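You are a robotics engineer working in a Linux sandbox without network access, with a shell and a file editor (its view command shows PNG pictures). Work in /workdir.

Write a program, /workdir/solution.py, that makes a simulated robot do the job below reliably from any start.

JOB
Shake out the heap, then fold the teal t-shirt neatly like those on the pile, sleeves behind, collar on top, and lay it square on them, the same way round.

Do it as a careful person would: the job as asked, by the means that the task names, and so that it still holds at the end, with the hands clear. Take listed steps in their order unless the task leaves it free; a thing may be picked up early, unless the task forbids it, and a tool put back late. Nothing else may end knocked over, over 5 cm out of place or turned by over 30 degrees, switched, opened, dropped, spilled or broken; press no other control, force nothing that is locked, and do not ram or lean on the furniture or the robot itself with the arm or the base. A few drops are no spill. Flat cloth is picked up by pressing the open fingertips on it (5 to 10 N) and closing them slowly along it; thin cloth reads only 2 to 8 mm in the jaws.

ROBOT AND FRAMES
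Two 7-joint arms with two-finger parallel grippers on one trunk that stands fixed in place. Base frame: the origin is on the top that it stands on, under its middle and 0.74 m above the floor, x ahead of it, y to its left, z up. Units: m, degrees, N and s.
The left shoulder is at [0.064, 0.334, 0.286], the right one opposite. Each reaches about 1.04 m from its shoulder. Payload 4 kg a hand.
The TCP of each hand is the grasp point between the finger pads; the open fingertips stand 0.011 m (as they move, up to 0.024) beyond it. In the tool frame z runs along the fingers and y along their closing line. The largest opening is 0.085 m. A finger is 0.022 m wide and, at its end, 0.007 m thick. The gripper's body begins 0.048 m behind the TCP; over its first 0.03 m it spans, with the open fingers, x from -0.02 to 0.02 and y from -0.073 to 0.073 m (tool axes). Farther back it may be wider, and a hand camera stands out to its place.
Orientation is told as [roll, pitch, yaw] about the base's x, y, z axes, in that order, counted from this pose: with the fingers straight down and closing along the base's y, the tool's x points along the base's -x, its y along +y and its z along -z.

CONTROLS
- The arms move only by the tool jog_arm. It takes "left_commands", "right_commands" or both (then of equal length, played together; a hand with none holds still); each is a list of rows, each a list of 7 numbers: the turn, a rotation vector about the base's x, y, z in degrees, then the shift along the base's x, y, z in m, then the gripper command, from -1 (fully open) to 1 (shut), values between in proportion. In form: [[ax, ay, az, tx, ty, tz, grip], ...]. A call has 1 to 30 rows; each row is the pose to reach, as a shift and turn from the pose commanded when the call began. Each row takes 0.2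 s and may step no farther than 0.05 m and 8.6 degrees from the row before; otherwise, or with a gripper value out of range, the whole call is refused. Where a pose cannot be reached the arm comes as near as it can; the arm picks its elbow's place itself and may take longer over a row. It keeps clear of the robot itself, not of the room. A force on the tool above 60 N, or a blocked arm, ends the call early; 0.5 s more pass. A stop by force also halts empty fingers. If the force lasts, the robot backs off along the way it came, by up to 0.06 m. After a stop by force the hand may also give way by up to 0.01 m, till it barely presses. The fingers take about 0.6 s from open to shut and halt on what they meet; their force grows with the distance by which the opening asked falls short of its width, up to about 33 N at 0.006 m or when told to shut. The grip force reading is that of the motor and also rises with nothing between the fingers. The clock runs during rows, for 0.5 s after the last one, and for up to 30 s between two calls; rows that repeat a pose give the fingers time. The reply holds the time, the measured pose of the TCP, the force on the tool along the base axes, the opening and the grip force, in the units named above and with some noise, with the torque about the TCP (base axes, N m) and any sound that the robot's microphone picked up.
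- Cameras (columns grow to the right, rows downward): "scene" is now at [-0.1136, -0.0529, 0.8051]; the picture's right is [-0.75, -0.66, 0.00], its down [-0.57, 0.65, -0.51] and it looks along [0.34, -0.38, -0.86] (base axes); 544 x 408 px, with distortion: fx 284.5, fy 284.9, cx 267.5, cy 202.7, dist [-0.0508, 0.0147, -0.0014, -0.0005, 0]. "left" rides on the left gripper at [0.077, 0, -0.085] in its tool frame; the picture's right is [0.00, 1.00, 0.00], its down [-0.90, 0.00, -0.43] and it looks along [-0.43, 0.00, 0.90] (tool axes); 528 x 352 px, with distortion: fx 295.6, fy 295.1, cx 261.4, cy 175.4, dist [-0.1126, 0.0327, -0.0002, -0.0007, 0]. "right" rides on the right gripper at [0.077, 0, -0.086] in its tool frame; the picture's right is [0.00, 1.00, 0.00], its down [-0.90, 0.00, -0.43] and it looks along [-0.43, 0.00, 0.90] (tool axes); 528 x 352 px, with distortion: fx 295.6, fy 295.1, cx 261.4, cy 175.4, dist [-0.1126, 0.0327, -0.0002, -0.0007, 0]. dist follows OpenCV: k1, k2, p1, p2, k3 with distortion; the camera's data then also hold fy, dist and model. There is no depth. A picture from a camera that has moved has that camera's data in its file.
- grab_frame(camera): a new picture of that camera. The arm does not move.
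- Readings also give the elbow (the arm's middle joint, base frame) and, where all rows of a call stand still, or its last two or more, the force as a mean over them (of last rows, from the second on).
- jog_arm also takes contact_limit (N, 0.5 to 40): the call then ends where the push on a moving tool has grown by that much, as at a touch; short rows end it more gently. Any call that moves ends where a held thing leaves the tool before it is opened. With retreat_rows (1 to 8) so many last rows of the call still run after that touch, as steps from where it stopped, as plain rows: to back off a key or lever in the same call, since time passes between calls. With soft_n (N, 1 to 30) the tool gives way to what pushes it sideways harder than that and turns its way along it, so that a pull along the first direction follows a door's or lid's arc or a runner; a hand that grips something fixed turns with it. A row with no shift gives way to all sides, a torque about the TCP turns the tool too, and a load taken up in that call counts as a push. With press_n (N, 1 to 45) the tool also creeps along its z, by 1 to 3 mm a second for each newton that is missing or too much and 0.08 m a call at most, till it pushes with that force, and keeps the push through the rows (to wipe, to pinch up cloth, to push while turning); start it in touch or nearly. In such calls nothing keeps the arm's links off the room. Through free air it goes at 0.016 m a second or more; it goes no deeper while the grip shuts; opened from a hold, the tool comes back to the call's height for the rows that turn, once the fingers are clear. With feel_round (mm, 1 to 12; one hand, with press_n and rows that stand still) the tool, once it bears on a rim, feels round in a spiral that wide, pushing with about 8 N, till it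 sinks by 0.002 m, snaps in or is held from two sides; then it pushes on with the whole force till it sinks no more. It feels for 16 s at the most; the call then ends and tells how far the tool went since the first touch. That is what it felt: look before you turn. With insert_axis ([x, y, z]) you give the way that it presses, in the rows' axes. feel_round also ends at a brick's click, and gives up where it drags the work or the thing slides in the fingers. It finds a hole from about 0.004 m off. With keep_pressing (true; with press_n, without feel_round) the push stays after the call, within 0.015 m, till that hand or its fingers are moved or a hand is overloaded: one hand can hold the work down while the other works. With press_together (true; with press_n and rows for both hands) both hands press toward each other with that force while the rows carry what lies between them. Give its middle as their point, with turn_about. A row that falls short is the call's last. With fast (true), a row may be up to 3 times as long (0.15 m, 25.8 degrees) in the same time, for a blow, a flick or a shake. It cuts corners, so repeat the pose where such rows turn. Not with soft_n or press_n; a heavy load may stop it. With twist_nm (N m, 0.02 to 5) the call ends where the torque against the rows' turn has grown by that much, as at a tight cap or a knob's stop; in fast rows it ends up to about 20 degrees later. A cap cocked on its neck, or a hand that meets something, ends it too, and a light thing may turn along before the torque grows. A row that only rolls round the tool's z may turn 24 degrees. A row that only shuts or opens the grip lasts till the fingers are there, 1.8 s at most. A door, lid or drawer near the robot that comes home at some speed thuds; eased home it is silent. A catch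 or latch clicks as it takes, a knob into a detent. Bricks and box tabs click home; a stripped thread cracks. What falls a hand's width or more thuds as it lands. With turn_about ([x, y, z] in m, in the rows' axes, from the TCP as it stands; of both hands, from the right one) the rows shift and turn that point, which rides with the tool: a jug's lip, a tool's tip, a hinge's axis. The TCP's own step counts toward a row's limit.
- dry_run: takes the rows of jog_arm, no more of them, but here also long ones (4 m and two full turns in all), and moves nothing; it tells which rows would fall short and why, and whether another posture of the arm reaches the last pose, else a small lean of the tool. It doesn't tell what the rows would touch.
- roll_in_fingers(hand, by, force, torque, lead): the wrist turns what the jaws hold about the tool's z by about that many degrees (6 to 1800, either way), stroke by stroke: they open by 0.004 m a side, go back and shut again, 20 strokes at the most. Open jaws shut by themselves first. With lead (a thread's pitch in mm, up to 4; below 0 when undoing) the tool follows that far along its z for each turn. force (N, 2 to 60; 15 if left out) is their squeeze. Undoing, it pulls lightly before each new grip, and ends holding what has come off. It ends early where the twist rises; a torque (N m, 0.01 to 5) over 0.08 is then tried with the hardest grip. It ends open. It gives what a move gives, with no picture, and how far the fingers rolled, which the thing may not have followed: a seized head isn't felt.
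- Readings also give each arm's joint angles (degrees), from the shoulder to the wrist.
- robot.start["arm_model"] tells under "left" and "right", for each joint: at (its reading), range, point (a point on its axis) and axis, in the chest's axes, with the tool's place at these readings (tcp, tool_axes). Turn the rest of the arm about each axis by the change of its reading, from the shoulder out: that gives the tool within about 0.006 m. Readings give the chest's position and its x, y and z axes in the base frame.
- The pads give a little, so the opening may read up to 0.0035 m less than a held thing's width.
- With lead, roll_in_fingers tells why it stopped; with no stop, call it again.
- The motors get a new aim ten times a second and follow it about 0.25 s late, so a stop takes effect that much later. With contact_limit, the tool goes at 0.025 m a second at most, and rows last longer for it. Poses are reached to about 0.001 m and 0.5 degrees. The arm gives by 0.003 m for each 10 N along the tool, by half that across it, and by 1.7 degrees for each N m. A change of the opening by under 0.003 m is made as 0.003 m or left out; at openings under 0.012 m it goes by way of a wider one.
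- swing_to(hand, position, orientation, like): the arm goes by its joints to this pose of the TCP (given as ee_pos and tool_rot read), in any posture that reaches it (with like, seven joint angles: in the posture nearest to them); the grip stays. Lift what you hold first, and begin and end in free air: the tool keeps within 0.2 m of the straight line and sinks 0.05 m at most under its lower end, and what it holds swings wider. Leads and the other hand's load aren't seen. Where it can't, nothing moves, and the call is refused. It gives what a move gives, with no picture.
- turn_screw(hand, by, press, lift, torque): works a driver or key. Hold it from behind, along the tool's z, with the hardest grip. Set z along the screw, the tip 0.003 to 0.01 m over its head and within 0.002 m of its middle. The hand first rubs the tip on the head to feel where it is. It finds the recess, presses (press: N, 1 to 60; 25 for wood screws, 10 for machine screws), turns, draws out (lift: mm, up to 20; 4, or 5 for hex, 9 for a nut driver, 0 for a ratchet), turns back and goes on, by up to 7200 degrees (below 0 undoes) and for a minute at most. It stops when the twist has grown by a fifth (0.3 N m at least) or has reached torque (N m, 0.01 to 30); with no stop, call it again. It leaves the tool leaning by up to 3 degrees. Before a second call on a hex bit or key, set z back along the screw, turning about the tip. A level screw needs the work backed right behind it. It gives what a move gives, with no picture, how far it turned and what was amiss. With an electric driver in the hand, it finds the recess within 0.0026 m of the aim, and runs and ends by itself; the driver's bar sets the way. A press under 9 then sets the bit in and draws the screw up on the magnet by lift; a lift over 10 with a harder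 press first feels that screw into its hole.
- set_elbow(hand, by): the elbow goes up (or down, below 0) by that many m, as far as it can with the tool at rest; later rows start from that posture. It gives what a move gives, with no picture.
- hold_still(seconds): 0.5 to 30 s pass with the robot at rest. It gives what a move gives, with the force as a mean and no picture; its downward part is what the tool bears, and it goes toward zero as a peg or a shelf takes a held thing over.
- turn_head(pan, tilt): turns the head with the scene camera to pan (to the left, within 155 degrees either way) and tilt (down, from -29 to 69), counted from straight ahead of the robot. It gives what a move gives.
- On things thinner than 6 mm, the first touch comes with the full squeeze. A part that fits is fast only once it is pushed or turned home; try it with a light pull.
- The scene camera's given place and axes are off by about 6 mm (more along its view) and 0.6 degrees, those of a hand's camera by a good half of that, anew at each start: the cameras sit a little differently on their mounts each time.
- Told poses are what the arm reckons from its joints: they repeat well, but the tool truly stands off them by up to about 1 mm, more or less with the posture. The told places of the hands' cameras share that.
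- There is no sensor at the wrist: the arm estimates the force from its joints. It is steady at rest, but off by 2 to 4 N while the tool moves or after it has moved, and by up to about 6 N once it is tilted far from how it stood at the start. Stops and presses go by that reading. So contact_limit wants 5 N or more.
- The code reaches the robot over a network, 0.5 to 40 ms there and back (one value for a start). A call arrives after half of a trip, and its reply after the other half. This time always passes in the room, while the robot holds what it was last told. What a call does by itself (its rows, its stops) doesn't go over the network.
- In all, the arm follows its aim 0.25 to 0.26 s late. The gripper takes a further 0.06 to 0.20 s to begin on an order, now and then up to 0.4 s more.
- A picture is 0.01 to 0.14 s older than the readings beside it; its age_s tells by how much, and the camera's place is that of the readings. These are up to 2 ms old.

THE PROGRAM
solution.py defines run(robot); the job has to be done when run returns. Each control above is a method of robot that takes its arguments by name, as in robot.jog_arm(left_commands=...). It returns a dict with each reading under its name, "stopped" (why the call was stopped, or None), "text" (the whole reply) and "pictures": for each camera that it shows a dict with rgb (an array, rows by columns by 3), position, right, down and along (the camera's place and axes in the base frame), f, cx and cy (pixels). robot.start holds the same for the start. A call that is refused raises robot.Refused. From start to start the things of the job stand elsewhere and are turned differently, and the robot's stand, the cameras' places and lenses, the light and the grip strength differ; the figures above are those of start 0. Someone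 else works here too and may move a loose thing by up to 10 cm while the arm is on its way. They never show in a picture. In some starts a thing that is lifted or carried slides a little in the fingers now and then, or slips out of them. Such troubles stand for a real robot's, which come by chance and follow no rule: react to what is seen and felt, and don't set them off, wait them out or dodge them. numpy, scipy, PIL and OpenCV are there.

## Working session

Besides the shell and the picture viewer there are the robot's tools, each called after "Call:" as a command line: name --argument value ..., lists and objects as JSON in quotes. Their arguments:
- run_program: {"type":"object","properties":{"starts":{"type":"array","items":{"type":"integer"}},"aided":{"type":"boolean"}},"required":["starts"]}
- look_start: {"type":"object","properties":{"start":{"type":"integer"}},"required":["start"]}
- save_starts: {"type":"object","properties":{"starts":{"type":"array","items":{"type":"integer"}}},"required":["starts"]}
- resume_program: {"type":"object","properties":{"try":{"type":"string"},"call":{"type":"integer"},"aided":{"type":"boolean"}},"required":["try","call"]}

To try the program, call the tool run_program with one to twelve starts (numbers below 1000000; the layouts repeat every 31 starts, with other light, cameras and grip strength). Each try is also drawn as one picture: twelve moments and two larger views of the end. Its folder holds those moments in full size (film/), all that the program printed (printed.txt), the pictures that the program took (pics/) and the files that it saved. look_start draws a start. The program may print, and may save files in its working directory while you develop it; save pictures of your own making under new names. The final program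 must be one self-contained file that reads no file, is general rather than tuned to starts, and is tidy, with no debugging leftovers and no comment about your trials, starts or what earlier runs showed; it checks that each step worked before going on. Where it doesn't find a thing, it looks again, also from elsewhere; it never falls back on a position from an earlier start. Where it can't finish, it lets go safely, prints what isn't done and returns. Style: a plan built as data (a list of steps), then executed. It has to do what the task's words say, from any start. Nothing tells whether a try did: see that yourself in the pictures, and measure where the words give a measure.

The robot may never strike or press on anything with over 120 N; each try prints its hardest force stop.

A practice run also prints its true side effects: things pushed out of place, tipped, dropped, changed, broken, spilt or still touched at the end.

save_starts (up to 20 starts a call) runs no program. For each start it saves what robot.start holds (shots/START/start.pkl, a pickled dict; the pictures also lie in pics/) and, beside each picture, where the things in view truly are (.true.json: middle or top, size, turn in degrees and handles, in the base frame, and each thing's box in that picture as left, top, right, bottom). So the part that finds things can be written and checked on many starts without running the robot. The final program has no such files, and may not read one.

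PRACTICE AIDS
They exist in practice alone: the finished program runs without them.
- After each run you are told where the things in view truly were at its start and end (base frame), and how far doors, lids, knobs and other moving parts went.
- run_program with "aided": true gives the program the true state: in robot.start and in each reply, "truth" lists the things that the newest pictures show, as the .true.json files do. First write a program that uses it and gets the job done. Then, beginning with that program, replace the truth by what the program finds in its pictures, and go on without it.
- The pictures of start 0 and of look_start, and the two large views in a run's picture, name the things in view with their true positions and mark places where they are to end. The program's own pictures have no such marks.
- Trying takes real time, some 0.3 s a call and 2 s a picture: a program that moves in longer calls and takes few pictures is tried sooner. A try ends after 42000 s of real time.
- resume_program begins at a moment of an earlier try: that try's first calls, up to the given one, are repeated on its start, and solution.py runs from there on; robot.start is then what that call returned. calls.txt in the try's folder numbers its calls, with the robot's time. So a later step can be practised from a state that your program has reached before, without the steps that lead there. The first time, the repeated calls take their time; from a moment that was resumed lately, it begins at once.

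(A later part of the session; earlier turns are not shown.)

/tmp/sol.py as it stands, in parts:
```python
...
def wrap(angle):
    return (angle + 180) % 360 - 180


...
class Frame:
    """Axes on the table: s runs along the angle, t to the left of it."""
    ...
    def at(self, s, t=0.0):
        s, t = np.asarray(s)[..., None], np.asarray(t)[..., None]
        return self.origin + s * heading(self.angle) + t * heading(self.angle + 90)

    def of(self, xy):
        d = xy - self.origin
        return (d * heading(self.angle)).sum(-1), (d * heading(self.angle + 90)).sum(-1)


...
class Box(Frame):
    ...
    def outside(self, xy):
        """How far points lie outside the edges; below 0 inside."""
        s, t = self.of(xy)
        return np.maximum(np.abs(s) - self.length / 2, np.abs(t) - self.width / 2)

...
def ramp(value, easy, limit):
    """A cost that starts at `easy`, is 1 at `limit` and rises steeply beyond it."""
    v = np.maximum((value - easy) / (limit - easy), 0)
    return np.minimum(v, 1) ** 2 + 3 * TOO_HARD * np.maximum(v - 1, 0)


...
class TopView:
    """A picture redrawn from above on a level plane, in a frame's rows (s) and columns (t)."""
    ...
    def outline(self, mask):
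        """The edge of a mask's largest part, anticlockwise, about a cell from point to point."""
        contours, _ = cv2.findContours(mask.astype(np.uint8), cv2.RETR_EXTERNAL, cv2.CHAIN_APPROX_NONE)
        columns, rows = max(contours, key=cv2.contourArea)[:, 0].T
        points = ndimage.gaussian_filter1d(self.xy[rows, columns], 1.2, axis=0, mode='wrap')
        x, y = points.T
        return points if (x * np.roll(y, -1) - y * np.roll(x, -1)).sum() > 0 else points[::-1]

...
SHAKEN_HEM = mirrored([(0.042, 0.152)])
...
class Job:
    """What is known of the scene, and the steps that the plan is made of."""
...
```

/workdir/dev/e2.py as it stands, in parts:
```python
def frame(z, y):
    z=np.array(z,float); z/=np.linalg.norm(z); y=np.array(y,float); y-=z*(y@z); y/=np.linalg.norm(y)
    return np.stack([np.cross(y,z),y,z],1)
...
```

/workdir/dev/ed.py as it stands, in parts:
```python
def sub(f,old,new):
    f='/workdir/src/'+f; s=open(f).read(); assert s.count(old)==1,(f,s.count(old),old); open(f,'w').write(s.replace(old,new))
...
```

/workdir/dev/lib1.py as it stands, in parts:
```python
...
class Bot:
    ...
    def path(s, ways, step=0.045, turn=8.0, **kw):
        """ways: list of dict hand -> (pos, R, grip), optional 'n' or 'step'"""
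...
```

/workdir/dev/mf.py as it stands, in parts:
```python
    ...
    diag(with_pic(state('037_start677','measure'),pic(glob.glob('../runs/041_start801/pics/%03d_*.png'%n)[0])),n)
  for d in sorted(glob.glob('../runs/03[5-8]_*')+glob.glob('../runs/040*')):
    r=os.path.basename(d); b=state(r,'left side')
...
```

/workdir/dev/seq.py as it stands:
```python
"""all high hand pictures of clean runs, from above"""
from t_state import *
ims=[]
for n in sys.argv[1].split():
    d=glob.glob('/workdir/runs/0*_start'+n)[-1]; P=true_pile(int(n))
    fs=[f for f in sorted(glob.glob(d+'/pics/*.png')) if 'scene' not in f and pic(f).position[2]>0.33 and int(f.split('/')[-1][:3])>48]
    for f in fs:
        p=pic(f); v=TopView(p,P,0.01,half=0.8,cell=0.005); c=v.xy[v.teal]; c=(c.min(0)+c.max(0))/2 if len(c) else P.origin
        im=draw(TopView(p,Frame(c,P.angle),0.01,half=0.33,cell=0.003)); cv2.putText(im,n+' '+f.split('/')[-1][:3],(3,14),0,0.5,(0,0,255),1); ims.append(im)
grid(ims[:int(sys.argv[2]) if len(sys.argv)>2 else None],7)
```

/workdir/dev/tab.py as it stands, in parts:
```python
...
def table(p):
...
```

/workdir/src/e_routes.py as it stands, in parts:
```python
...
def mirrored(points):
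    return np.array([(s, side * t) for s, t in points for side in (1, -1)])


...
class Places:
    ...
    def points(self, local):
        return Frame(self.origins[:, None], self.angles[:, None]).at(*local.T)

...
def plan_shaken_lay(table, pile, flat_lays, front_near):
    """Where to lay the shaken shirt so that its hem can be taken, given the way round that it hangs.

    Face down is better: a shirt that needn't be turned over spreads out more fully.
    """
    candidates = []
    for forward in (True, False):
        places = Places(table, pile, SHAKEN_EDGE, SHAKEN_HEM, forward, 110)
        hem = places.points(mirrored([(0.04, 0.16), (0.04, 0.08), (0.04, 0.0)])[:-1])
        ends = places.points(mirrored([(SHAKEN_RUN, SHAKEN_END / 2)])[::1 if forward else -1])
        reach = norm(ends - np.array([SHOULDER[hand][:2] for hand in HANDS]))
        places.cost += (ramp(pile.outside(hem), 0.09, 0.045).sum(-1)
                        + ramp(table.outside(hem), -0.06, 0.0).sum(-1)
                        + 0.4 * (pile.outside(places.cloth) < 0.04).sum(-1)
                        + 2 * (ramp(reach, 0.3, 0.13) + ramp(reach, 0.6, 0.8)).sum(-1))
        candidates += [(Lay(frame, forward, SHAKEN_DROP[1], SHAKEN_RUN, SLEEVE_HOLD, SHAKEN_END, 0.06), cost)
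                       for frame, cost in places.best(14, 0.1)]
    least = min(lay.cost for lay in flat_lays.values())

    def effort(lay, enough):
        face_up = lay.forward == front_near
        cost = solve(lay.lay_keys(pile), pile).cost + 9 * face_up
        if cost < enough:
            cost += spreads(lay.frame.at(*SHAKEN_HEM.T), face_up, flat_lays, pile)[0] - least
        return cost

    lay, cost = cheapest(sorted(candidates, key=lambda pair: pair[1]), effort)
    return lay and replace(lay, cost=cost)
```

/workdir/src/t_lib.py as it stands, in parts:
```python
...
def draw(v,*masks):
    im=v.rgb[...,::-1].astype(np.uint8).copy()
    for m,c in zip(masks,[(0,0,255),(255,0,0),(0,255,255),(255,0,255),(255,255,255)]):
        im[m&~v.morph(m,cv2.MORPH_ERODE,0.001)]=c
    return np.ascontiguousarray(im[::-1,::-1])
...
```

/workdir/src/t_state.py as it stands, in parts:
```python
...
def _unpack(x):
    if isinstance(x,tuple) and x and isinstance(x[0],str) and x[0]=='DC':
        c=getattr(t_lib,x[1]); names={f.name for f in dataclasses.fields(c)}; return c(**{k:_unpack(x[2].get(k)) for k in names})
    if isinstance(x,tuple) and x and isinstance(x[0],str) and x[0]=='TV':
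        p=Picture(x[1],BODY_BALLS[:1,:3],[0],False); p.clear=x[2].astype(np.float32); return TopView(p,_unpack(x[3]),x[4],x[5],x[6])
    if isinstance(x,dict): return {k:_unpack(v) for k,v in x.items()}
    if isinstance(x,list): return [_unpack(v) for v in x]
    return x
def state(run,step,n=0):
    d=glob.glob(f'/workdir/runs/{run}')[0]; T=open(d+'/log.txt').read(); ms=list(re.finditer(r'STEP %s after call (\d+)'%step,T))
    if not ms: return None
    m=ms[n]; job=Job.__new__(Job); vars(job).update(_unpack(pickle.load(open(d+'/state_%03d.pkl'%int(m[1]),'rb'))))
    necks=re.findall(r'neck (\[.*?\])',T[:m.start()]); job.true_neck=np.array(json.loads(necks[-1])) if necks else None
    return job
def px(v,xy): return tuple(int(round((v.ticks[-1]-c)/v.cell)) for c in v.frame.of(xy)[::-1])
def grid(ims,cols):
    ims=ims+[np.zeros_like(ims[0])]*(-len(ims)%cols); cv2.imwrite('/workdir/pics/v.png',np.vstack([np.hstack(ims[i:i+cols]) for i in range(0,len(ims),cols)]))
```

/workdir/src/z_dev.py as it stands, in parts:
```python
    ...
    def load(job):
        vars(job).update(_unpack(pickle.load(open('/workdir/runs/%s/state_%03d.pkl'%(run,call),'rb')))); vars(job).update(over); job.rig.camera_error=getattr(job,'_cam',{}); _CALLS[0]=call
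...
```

```bash
cd /workdir/src; cat t_state.py t_lib.py t_plan.py; cat ../dev/ed.py; cat ../dev/hem.py; cat ../dev/clean.py; ls ../runs | grep -E "^0(29|3|40)" | awk -F_start '{printf "%s_%s(L%d) ", $1,$2,$2%31} END{print ""}'
```

```text
"""helpers to load saved job states with the present source"""
import re,os
from t_lib import *
import dataclasses,t_lib
def _unpack(x):
    if isinstance(x,tuple) and x and isinstance(x[0],str) and x[0]=='DC':
        c=getattr(t_lib,x[1]); names={f.name for f in dataclasses.fields(c)}; return c(**{k:_unpack(x[2].get(k)) for k in names})
    if isinstance(x,tuple) and x and isinstance(x[0],str) and x[0]=='TV':
        p=Picture(x[1],BODY_BALLS[:1,:3],[0],False); p.clear=x[2].astype(np.float32); return TopView(p,_unpack(x[3]),x[4],x[5],x[6])
    if isinstance(x,dict): return {k:_unpack(v) for k,v in x.items()}
    if isinstance(x,list): return [_unpack(v) for v in x]
    return x
def state(run,step,n=0):
    d=glob.glob(f'/workdir/runs/{run}')[0]; T=open(d+'/log.txt').read(); ms=list(re.finditer(r'STEP %s after call (\d+)'%step,T))
    if not ms: return None
    m=ms[n]; job=Job.__new__(Job); vars(job).update(_unpack(pickle.load(open(d+'/state_%03d.pkl'%int(m[1]),'rb'))))
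    necks=re.findall(r'neck (\[.*?\])',T[:m.start()]); job.true_neck=np.array(json.loads(necks[-1])) if necks else None
    return job
def px(v,xy): return tuple(int(round((v.ticks[-1]-c)/v.cell)) for c in v.frame.of(xy)[::-1])
def grid(ims,cols):
    ims=ims+[np.zeros_like(ims[0])]*(-len(ims)%cols); cv2.imwrite('/workdir/pics/v.png',np.vstack([np.hstack(ims[i:i+cols]) for i in range(0,len(ims),cols)]))
import sys,time,pickle,glob,json; sys.path.insert(0,'/workdir/dev')
from common import truth,loadpic,load
exec(''.join(open('/workdir/src/'+f).read() for f in ('a_head.py','b_arm.py','c_robot.py','d_vision.py','e_routes.py','f_steps.py','g_plan.py')))
def pic(path):
    return Picture(loadpic(path),BODY_BALLS[:,:3],BODY_BALLS[:,3],'scene' not in path)
def true_pile(s):
    p=[t for t in truth(s%31) if 'folded' in t['name'] and t['centre'][2]>0.02][0]
    return Box(np.array(p['centre'][:2]),p['yaw']+90,0.229,0.189,0.042)
def draw(v,*masks):
    im=v.rgb[...,::-1].astype(np.uint8).copy()
    for m,c in zip(masks,[(0,0,255),(255,0,0),(0,255,255),(255,0,255),(255,255,255)]):
        im[m&~v.morph(m,cv2.MORPH_ERODE,0.001)]=c
    return np.ascontiguousarray(im[::-1,::-1])
from mont import mont
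from t_lib import *
def world(s):
    return find_table(pic(glob.glob(f'/workdir/shots/{s}/pics/*scene.png')[0])),replace(true_pile(s),length=0.22,width=0.185)
def show(l): return '-' if not l else '%s %4.0f %s %3.0f'%(l.frame.origin.round(2),wrap(l.frame.angle),'F' if l.forward else 'B',l.cost)
def one(s):
    t=time.process_time(); table,pile=world(s); place=plan_pile_place(pile)
    fl=plan_flat_lays(table,pile,place); sh=plan_shaken_lay(table,pile,fl)
    def parts(l):
        if not l: return ''
        flat=Frame(l.frame.at(NECK_AT),l.frame.angle); fp=folded_place(pile,flat) if not raised_by(pile,flat) else like(pile,pile)
        return ' half %d carry %d'%(solve_either(half_tracks(flat,mirrored([(0.005,0.057)]),pile),pile).cost,solve_either(carry_tracks(fp,place,place),place).cost)
    return '%2d %4.0f d %.2f | %s | %s | %s | %.0fs'%(s,wrap(pile.angle),norm(place.origin-pile.origin),*[show(fl.get(k))+parts(fl.get(k)) for k in (True,False)],show(sh),time.process_time()-t)
if __name__=='__main__':
    from multiprocessing import Pool
    for l in Pool(2).imap(one,[int(a) for a in sys.argv[1:]] or (0,15,19,28,29,30,14,5,7,8,9,10,12,13,17,20,22,23,24,25,27,1,2,3,4,6,11,16,18,21,26)): print(l,flush=True)
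def sub(f,old,new):
    f='/workdir/src/'+f; s=open(f).read(); assert s.count(old)==1,(f,s.count(old),old); open(f,'w').write(s.replace(old,new))
def between(f,a,b,new):
    f='/workdir/src/'+f; s=open(f).read(); i=s.index(a); j=s.index(b,i) if b else len(s); open(f,'w').write(s[:i]+new+s[j:])
"""hem.py RUN: true hem corners, sleeves and neck in the pile's frame after each step"""
import sys,glob,re,json,numpy as np
sys.path.insert(0,'/workdir/dev')
from common import truth
for d in sorted(glob.glob(f'/workdir/runs/{sys.argv[1]}*')):
    T=open(d+'/log.txt').read(); l=int(d.split('start')[1])%31
    if l not in (1,2,3,4,6,11,16,18,21,26): continue
    p=[t for t in truth(l) if 'folded' in t['name'] and t['centre'][2]>0.02][0]; o=np.array(p['centre'][:2]); a=np.radians(p['yaw']+90); c,s=np.cos(a),np.sin(a)
    P=lambda q:'(%d,%d)'%tuple(np.round(1000*np.array([(np.array(q)[:2]-o)@[c,s],(np.array(q)[:2]-o)@[-s,c]])))
    m=re.search(r'   pile (\[.*?\]) (\S+)',T); f=re.search(r'True: \((\[.*?\]), (\S+),',T); fo=np.array(json.loads(f[1])); fa=np.radians(float(f[2]))
    print(d[-3:],l,'pile err',P(json.loads(m[1])),round(float(m[2])-np.degrees(a),1),'lay end',P(fo+0.4*np.array([np.cos(fa),np.sin(fa)])),round(np.degrees(fa-a),1))
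    for blk in T.split('STEP ')[1:]:
        name=blk.split(' after')[0]; t=re.findall(r'truth own (\[\[.*?\]\]) neck (\[.*?\])',blk)
        if t and name in ('measure','left side','right side','trim'):
            own=json.loads(t[-1][0]); print('    %-10s'%name,*[P(q)+'z%d'%(1000*q[2]) for q in own[:2]],'neck',P(json.loads(t[-1][1])),'pinch',*[P(json.loads(x)) for x in re.findall(r'r at (\[.*?\])',blk)],*re.findall(r'pinched.* r w(\S+)',blk))
"""clean runs: last hand picture from above against the true pile.  args: glob [start=x,y,turn ...]"""
from t_state import *
over={a.split('=')[0]:eval(a.split('=')[1]) for a in sys.argv[2:]}
ims=[]
for d in sorted(glob.glob('/workdir/runs/'+sys.argv[1])):
    n=d.split('start')[1]; P=true_pile(int(n))
    if n in over: P=replace(P,origin=np.array(over[n][:2]),angle=over[n][2]+90)
    f=[f for f in sorted(glob.glob(d+'/pics/*.png')) if 'scene' not in f][-1]
    v=TopView(pic(f),P,0.052,half=0.17,cell=0.001); im=draw(v)
    im[((np.abs(P.outside(v.xy))<0.0006)&(np.indices(im.shape[:2]).sum(0)%8<3))[::-1,::-1]]=(0,255,255)
    try:
        o=v.outline(v.pieces(v.cloth)[0]); s,t=P.of(o); b=fit_box(o,P.angle); bs,bt=b.of(o)
        sides=[np.median(bt[(np.abs(bs)<0.4*b.length)&(k*bt>0.04)]) for k in (1,-1)]
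        print(n,'L%2d'%(int(n)%31),'size %3.0f x %3.0f  beyond pile: fold %3.0f collar %3.0f left %3.0f right %3.0f  out of own side %2.0f %2.0f turn %.1f'%(*(1000*np.array([b.length,b.width,-s.min()-.1145,s.max()-.1145,t.max()-.0945,-t.min()-.0945,bt.max()-sides[0],sides[1]-bt.min()])),wrap(b.angle-P.angle)))
    except Exception as e: print(n,e)
    cv2.putText(im,n+' L%d'%(int(n)%31),(3,14),0,0.5,(0,0,255),1); ims.append(im)
grid(ims,4)
029_372(L0) 029_374(L2) 029_375(L3) 029_377(L5) 029_381(L9) 029_386(L14) 029_387(L15) 029_388(L16) 029_391(L19) 029_400(L28) 029_401(L29) 029_402(L30) 030_404(L1) 030_405(L2) 030_406(L3) 030_407(L4) 030_409(L6) 030_414(L11) 030_419(L16) 030_421(L18) 030_423(L20) 030_424(L21) 030_429(L26) 030_431(L28) 031_437(L3) 031_442(L8) 031_443(L9) 031_444(L10) 031_450(L16) 031_452(L18) 031_454(L20) 031_455(L21) 031_456(L22) 031_460(L26) 031_468(L3) 031_481(L16) 032_497(L1) 032_501(L5) 032_502(L6) 032_504(L8) 032_505(L9) 032_508(L12) 032_509(L13) 032_515(L19) 032_516(L20) 032_517(L21) 032_522(L26) 032_524(L28) 033_534(L7) 033_535(L8) 033_536(L9) 033_537(L10) 033_539(L12) 033_540(L13) 033_544(L17) 033_547(L20) 033_550(L23) 033_551(L24) 033_552(L25) 033_554(L27) 034_559(L1) 034_562(L4) 034_563(L5) 034_565(L7) 034_566(L8) 034_570(L12) 034_571(L13) 034_577(L19) 034_579(L21) 034_585(L27) 034_586(L28) 034_587(L29) 035_589(L0) 035_591(L2) 035_592(L3) 035_595(L6) 035_600(L11) 035_603(L14) 035_604(L15) 035_605(L16) 035_606(L17) 035_607(L18) 035_614(L25) 035_615(L26) 036_621(L1) 036_625(L5) 036_628(L8) 036_633(L13) 036_634(L14) 036_636(L16) 036_637(L17) 036_638(L18) 036_640(L20) 036_642(L22) 036_646(L26) 036_647(L27) 037_651(L0) 037_652(L1) 037_654(L3) 037_656(L5) 037_659(L8) 037_664(L13) 037_665(L14) 037_667(L16) 037_668(L17) 037_669(L18) 037_677(L26) 037_679(L28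) 038_684(L2) 038_686(L4) 038_689(L7) 038_691(L9) 038_692(L10) 038_693(L11) 038_694(L12) 038_696(L14) 038_697(L15) 038_702(L20) 038_704(L22) 038_712(L30) 039_713(L0) 039_716(L3) 039_718(L5) 039_719(L6) 039_729(L16) 039_732(L19) 039_734(L21) 039_736(L23) 039_737(L24) 039_738(L25) 039_740(L27) 039_742(L29) 040_745(L1) 040_748(L4) 040_751(L7) 040_753(L9) 040_755(L11) 040_757(L13) 040_758(L14) 040_759(L15) 040_760(L16) 040_762(L18) 040_763(L19) 040_769(L25) 
```

```bash
cd /workdir/src; export PYTHONPATH=.:../dev:$PYTHONPATH; cat > ../dev/sprB.py <<'E'
"""first shaken lay as seen, B layouts, with table edge and planned hem"""
from t_state import *
ims=[]
ds=[d for d in sorted(glob.glob('../runs/03[45678]_*')+glob.glob('../runs/040*')) if int(d[-3:])%31 in (1,2,3,4,6,11,16,18,21,26)]
for d in sorted(ds,key=lambda d:int(d[-3:])%31):
    r=os.path.basename(d); a=state(r,'spread'); b=state(r,'measure')
    if not a or not b: continue
    v=TopView(b.view.picture,Frame(a.laid.at(0.12),0.0),0.008,half=0.36,cell=0.003); im=draw(v)
    im[(np.abs(a.table.outside(v.xy))<0.0016)[::-1,::-1]]=(0,0,255)
    for p in a.laid.at(*SHAKEN_HEM.T): cv2.circle(im,px(v,p),3,(255,0,255),-1)
    cv2.putText(im,r[-3:]+' L%d'%(int(r[-3:])%31),(3,14),0,0.5,(0,0,255),1); ims.append(im)
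grid(ims,6); print(len(ims))
E
python3 ../dev/sprB.py
```

```text
25
```

View /workdir/pics/v.png

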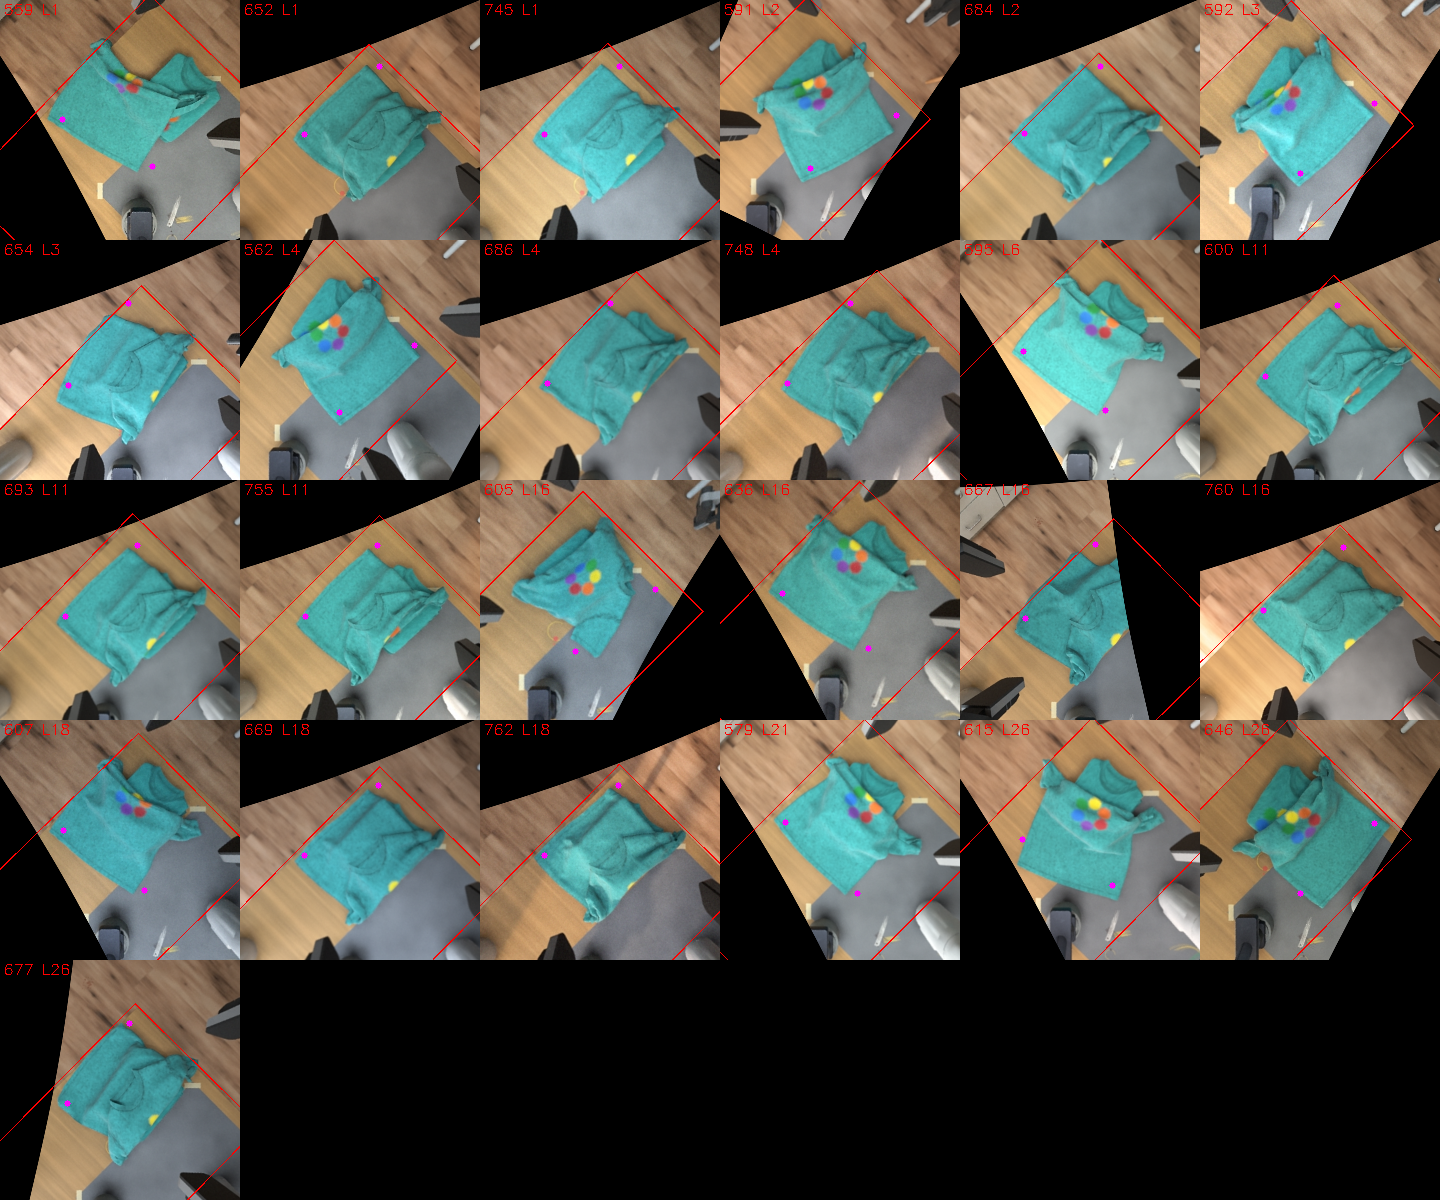

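```bash
cd /workdir/src; export PYTHONPATH=.:../dev:$PYTHONPATH; cat > ../dev/shk.py <<'E'
"""planned shaken lays from saved states: hem against table edge and pile"""
from t_state import *
def one(r):
    j=state(r,'shake'); out='%s L%2d'%(r[-3:],int(r[-3:])%31)
    for near in (True,False):
        l=plan_shaken_lay(j.table,j.pile,j.flat_lays,near)
        hem=l.frame.at(*mirrored([(0.025,0.16),(0.025,0.0)])[:-1].T)
        out+=' | %s %4.0f %s %s c%3.0f table %s pile %s'%(l.frame.origin.round(2),wrap(l.frame.angle-j.pile.angle),'F' if l.forward else 'B','up' if l.forward==near else 'dn',l.cost,(1000*j.table.outside(hem)).round().astype(int),(1000*j.pile.outside(hem)).round().astype(int))
    return out
if __name__=='__main__':
    from multiprocessing import Pool
    rs={}
    for d in sorted(glob.glob('../runs/03[4578]_*')+glob.glob('../runs/040*')): rs[int(d[-3:])%31]=os.path.basename(d)
    for l in Pool(2).imap(one,[rs[int(a)] for a in sys.argv[1:] if int(a) in rs]): print(l,flush=True)
E
export OMP_NUM_THREADS=1 OPENBLAS_NUM_THREADS=1; time python3 ../dev/shk.py 1 2 3 4 6 11 16 18 21 26
python3 - <<'E'
from ed import *
sub('e_routes.py',"""        hem = places.points(mirrored([(0.04, 0.16), (0.04, 0.08), (0.04, 0.0)])[:-1])
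""","""        hem = places.points(mirrored([(0.025, 0.16), (0.025, 0.08), (0.025, 0.0)])[:-1])
""")
sub('e_routes.py',"ramp(pile.outside(hem), 0.09, 0.045)","ramp(pile.outside(hem), 0.09, 0.05)")
sub('e_routes.py',"ramp(table.outside(hem), -0.06, 0.0)","ramp(table.outside(hem), -0.06, -0.015)")
E
python3 ../dev/shk.py 1 2 3 4 6 11 16 18 21 26
```

```text
745 L 1 | [0.52 0.04]  -90 B dn c  8 table [-15 -43 -50] pile [102 102 102] | [0.25 0.12]  -20 F dn c 13 table [ -17 -257 -165] pile [129 160 105]
684 L 2 | [0.53 0.01]  -90 B dn c 14 table [-14   4  -5] pile [102 102 102] | [0.2  0.02]    0 F dn c 20 table [ -49 -147 -209] pile [105 105 105]
654 L 3 | [0.42 0.11]  -90 B dn c 13 table [  9 -38 -15] pile [83 83 83] | [ 0.14 -0.23]   80 F dn c 18 table [-116  -15 -112] pile [ 96 151 123]
748 L 4 | [0.46 0.08]  -90 B dn c 12 table [  3 -39 -18] pile [ 84 132  84] | [0.25 0.07]  -20 F dn c 16 table [  -2 -210 -159] pile [111 164 109]
595 L 6 | [0.53 0.07]  -90 B dn c 10 table [-17 -21 -23] pile [82 82 82] | [ 0.21 -0.22]  100 F dn c 11 table [-136  -47 -162] pile [150  94 122]
755 L11 | [0.43 0.05]  -90 B dn c 10 table [-41 -39 -40] pile [103 110 103] | [0.19 0.04]  -10 F dn c 17 table [ -41 -154 -199] pile [101 113  86]
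760 L16 | [0.49 0.05]  -90 B dn c 15 table [-31  -3 -22] pile [61 89 61] | [0.22 0.06]    0 F dn c 16 table [ -19 -188 -178] pile [84 86 84]
762 L18 | [0.49 0.06]  -90 B dn c 13 table [-27 -14 -21] pile [64 91 64] | [0.25 0.08]  -10 F dn c 16 table [   3 -215 -154] pile [ 82 114  87]
579 L21 | [0.43 0.1 ]  -90 B dn c 12 table [  5 -55 -25] pile [ 85 153  85] | [0.21 0.03]  -10 F dn c 20 table [ -43 -162 -203] pile [ 83 136 108]
677 L26 | [0.47 0.06]  -90 B dn c  9 table [-13 -51 -32] pile [82 82 82] | [0.23 0.11]  -30 F dn c 16 table [   5 -236 -142] pile [133 168  88]
745 L 1 | [0.5  0.03]  -90 B dn c  8 table [-16 -63 -70] pile [82 82 82] | [0.25 0.12]  -20 F dn c 13 table [ -17 -257 -165] pile [129 160 105]
684 L 2 | [0.49 0.  ]  -90 B dn c 13 table [-39 -35 -44] pile [62 90 62] | [ 0.19 -0.26]  100 F dn c 16 table [-103  -64 -122] pile [130  74 102]
654 L 3 | [0.44 0.07] -100 B dn c 17 table [-19 -24 -29] pile [64 91 63] | [ 0.17 -0.2 ]   80 F dn c 16 table [-156  -21 -152] pile [ 84 111  83]
748 L 4 | [0.41 0.09]  -90 B dn c 13 table [-22 -64 -43] pile [ 64 172  64] | [ 0.16 -0.27]   90 F dn c 18 table [-77 -89 -98] pile [152 144 144]
595 L 6 | [0.52 0.06]  -90 B dn c 11 table [-17 -41 -43] pile [62 62 62] | [ 0.21 -0.22]  100 F dn c 11 table [-136  -47 -162] pile [150  94 122]
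755 L11 | [0.42 0.04]  -90 B dn c 11 table [-60 -59 -60] pile [ 83 110  83] | [0.19 0.04]  -10 F dn c 17 table [ -41 -154 -199] pile [101 113  86]
760 L16 | [0.2  0.05]   10 F up c 17 table [ -34 -172 -193] pile [112  99  84] | [ 0.18 -0.24]  100 F dn c 14 table [-122  -37 -131] pile [149  94 121]
762 L18 | [0.5  0.04]  -90 B dn c 14 table [-19 -15 -21] pile [64 71 64] | [0.23 0.06]  -10 F dn c 16 table [ -17 -195 -174] pile [ 62 114  87]
579 L21 | [0.41 0.09]  -90 B dn c 13 table [-15 -75 -45] pile [ 65 153  65] | [ 0.27 -0.27]   90 F dn c 19 table [-141  -18 -171] pile [85 85 85]
677 L26 | [0.47 0.03]  -90 B dn c 13 table [-25 -68 -49] pile [70 62 62] | [0.21 0.08]  -20 F dn c 16 table [ -22 -191 -178] pile [108 141  86]
real	0m49.926s
user	1m34.485s
sys	0m0.218s
```

```bash
cd /workdir/src; export PYTHONPATH=.:../dev:$PYTHONPATH; python3 ../dev/seq.py 801 28
```

```text
(no output)
```

View /workdir/pics/v.png

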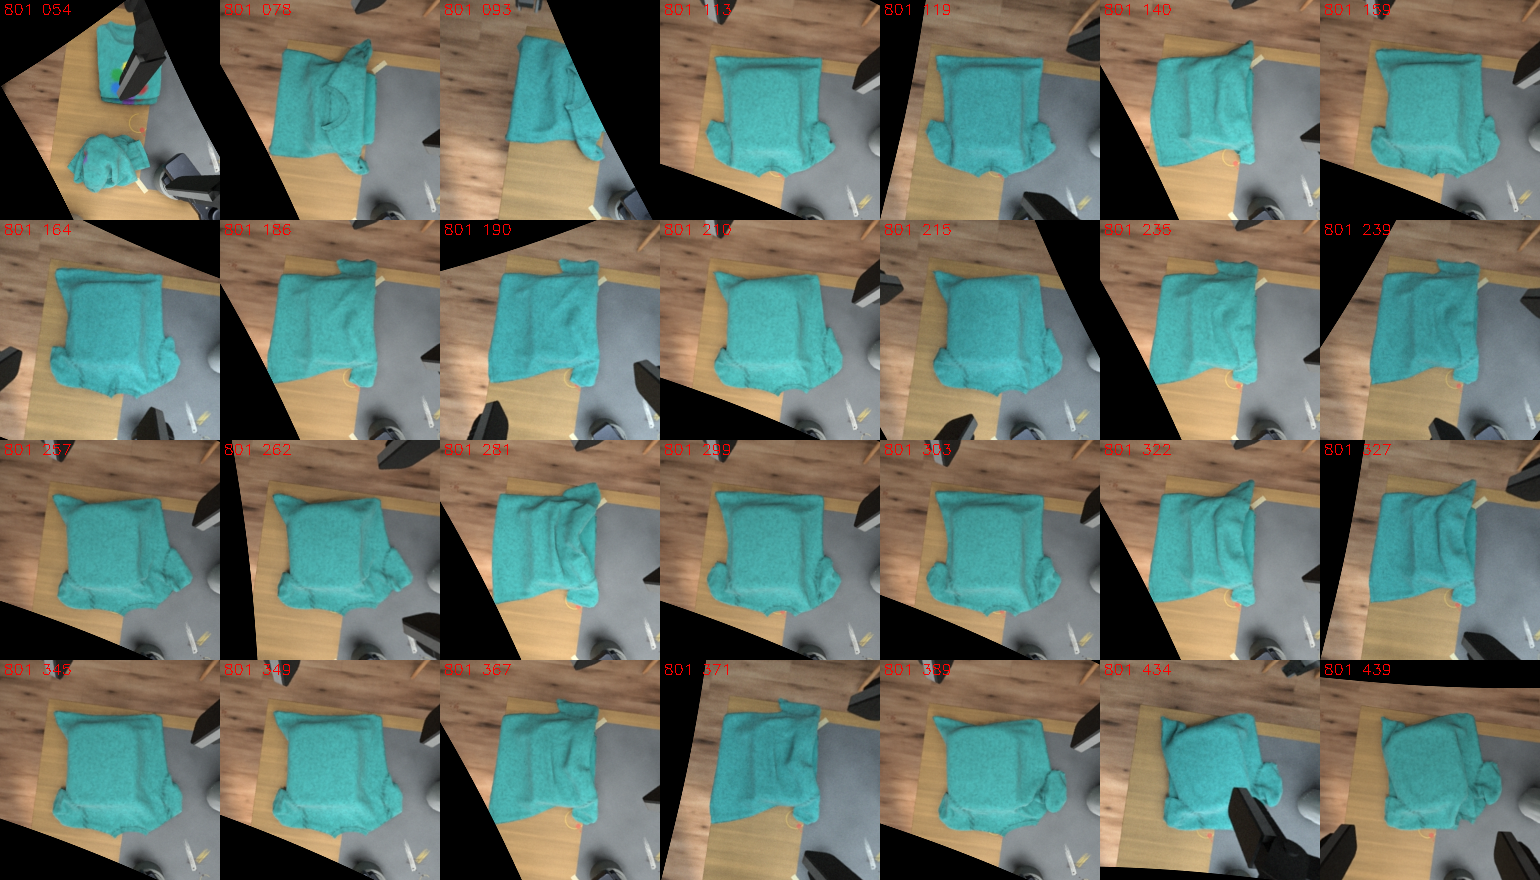

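```bash
cd /workdir/src; export PYTHONPATH=.:../dev:$PYTHONPATH; cat > ../dev/resh.py <<'E'
"""repeated shakes: width held, where the hem landed"""
from t_state import *
from t_state import _unpack
ims=[]
for d in sorted(glob.glob('../runs/02[89]_*')+glob.glob('../runs/03[0-8]_*')+glob.glob('../runs/040*')):
    T=open(d+'/log.txt').read(); blks=T.split('STEP ')[1:]
    for i,b in enumerate(blks):
        if not b.startswith('shake') or 'TROUBLE' in b or i+2>=len(blks) or not blks[i+1].startswith('spread'): continue
        def st(k):
            j=Job.__new__(Job); vars(j).update(_unpack(pickle.load(open(d+'/state_%03d.pkl'%int(re.search(r'call (\d+)',blks[k])[1]),'rb')))); return j
        a,m,c=st(i),st(i+1),st(i+2)
        if not a.laid: continue
        w=re.findall(r'taut (\S+)',b); s,t=m.laid.of(c.outline)
        hs=[s[np.abs(t-k)<0.01].min() if (np.abs(t-k)<0.01).any() else np.nan for k in (0.1,0,-0.1)]
        nxt=[re.findall(r'TROUBLE (.*?) ->',x) for x in blks[i+1:i+3]]
        print(d[-3:],'L%2d'%(int(d[-3:])%31),'w',w,'hem s',np.round(hs,3),'top %.3f'%s.max(),'table %.3f'%c.table.outside(c.outline[s<0.1]).max() if (s<0.1).any() else '',nxt)
        v=TopView(c.view.picture,Frame(m.laid.at(0.14),m.laid.angle),0.008,half=0.3,cell=0.003); im=draw(v)
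        for p in m.laid.at(*SHAKEN_HEM.T): cv2.circle(im,px(v,p),3,(255,0,255),-1)
        cv2.putText(im,d[-3:]+' L%d %s'%(int(d[-3:])%31,w[0] if w else ''),(3,14),0,0.5,(0,0,255),1); ims.append(im)
grid(ims,8)
E
python3 ../dev/resh.py
```

```text
349 L 8 w ['0.425'] hem s [ 0.061 -0.007  0.028] top 0.344 table -0.096 [[], ["the shirt doesn't lie flat"]]
355 L14 w ['0.391'] hem s [0.101 0.081 0.145] top 0.331 table -0.188 [[], ["it wasn't held by its hem"]]
355 L14 w ['0.487'] hem s [0.089 0.087 0.082] top 0.334 table -0.140 [[], []]
357 L16 w ['0.446'] hem s [0.076 0.074 0.085] top 0.342 table -0.027 [[], ["the shirt doesn't lie flat"]]
357 L16 w ['0.427'] hem s [0.072 0.066 0.066] top 0.330 table -0.017 [[], []]
369 L28 w ['0.222'] hem s [-0.016 -0.029 -0.037] top 0.346 table -0.114 [[], ["the shirt doesn't lie flat"]]
369 L28 w ['0.348'] hem s [-0.013 -0.009 -0.011] top 0.356 table -0.063 [[], []]
375 L 3 w ['0.295'] hem s [-0.029 -0.039 -0.034] top 0.338 table -0.019 [[], ["the shirt doesn't lie flat"]]
375 L 3 w ['0.443'] hem s [-0.014 -0.009 -0.004] top 0.317 table -0.019 [[], []]
388 L16 w ['0.245'] hem s [-0.007 -0.007 -0.005] top 0.353 table -0.048 [[], ["the shirt doesn't lie flat"]]
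406 L 3 w ['0.412'] hem s [-0.001 -0.001  0.007] top 0.301 table -0.003 [[], ['the shirt lies face up']]
406 L 3 w ['0.473'] hem s [-0.013 -0.017 -0.015] top 0.293 table -0.039 [[], []]
468 L 3 w ['0.4'] hem s [-0.004 -0.015 -0.009] top 0.293 table -0.048 [[], ["the shirt doesn't lie flat"]]
468 L 3 w ['0.434'] hem s [-0.009 -0.015 -0.005] top 0.370 table -0.043 [[], ["the shirt doesn't lie flat"]]
468 L 3 w ['0.412'] hem s [-0.007 -0.018 -0.015] top 0.317 table -0.051 [[], []]
481 L16 w ['0.383'] hem s [-0.002 -0.015 -0.015] top 0.307 table -0.014 [[], ["the shirt doesn't lie flat"]]
481 L16 w ['0.373'] hem s [-0.013 -0.021 -0.016] top 0.305 table -0.022 [[], ["the shirt doesn't lie flat"]]
481 L16 w ['0.396'] hem s [ 0.001 -0.009 -0.01 ] top 0.303 table -0.027 [[], []]
509 L13 w ['0.292'] hem s [0.046 0.062 0.084] top 0.331 table -0.258 [[], []]
570 L12 w ['0.202'] hem s [-0.011 -0.028 -0.037] top 0.341 table -0.050 [[], ["the shirt doesn't lie flat"]]
570 L12 w ['0.411'] hem s [ 0.006 -0.004 -0.01 ] top 0.328 table -0.060 [[], ["the shirt doesn't lie flat"]]
570 L12 w ['0.436'] hem s [-0.004 -0.009 -0.009] top 0.340 table -0.059 [[], []]
577 L19 w ['0.283'] hem s [0.068 0.034 0.063] top 0.381 table -0.206 [[], []]
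603 L14 w ['0.337'] hem s [0.058 0.031 0.085] top 0.330 table -0.137 [[], ['the shirt lies face up']]
603 L14 w ['0.412'] hem s [0.064 0.078 0.133] top 0.321 table -0.189 [[], ["it wasn't held by its hem"]]
603 L14 w ['0.479'] hem s [-0.013 -0.019 -0.021] top 0.326 table -0.130 [[], ['the shirt lies face up']]
605 L16 w ['0.424'] hem s [0.032 0.002 0.049] top 0.292 table -0.051 [[], ["the shirt doesn't lie flat"]]
605 L16 w ['0.416'] hem s [0.08  0.088   nan] top 0.312 table -0.136 [['the left hand caught no cloth'], ['the left hand caught no cloth']]
605 L16 w ['0.383'] hem s [0.098 0.096 0.096] top 0.344 table -0.089 [['the right hand caught no cloth'], ['the right hand caught no cloth']]
605 L16 w ['0.37'] hem s [  nan 0.046 0.079] top 0.348 table -0.065 [['the hem lies where the hands cannot get at it'], []]
656 L 5 w ['0.425'] hem s [-0.02 -0.02 -0.02] top 0.308 table -0.009 [[], []]
665 L14 w ['0.406'] hem s [0.106 0.131 0.109] top 0.313 table -0.078 [[], ["it wasn't held by its hem"]]
745 L 1 w ['0.256'] hem s [ 0.004 -0.039  0.079] top 0.339 table 0.020 [['the hem lies where the hands cannot get at it'], []]
745 L 1 w ['0.384'] hem s [ 0.002 -0.012 -0.001] top 0.337 table 0.001 [['the hem lies where the hands cannot get at it'], []]
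745 L 1 w ['0.421'] hem s [ 0.005 -0.009  0.023] top 0.331 table -0.003 [['the hem lies where the hands cannot get at it'], []]
745 L 1 w ['0.417'] hem s [-0.002 -0.017  0.025] top 0.331 table 0.005 [['the hem lies where the hands cannot get at it'], []]
745 L 1 w ['0.42'] hem s [-0.005 -0.015 -0.023] top 0.323 table 0.002 [['the hem lies where the hands cannot get at it'], []]
745 L 1 w ['0.42'] hem s [ 0.001 -0.013 -0.02 ] top 0.327 table 0.001 [['the hem lies where the hands cannot get at it'], []]
745 L 1 w ['0.407'] hem s [ 0.003 -0.009 -0.015] top 0.323 table -0.003 [['the hem lies where the hands cannot get at it'], []]
745 L 1 w ['0.413'] hem s [-0.003 -0.013 -0.019] top 0.329 table -0.002 [['the hem lies where the hands cannot get at it'], []]
753 L 9 w ['0.431'] hem s [-0.018 -0.02  -0.016] top 0.316 table -0.044 [[], []]
```

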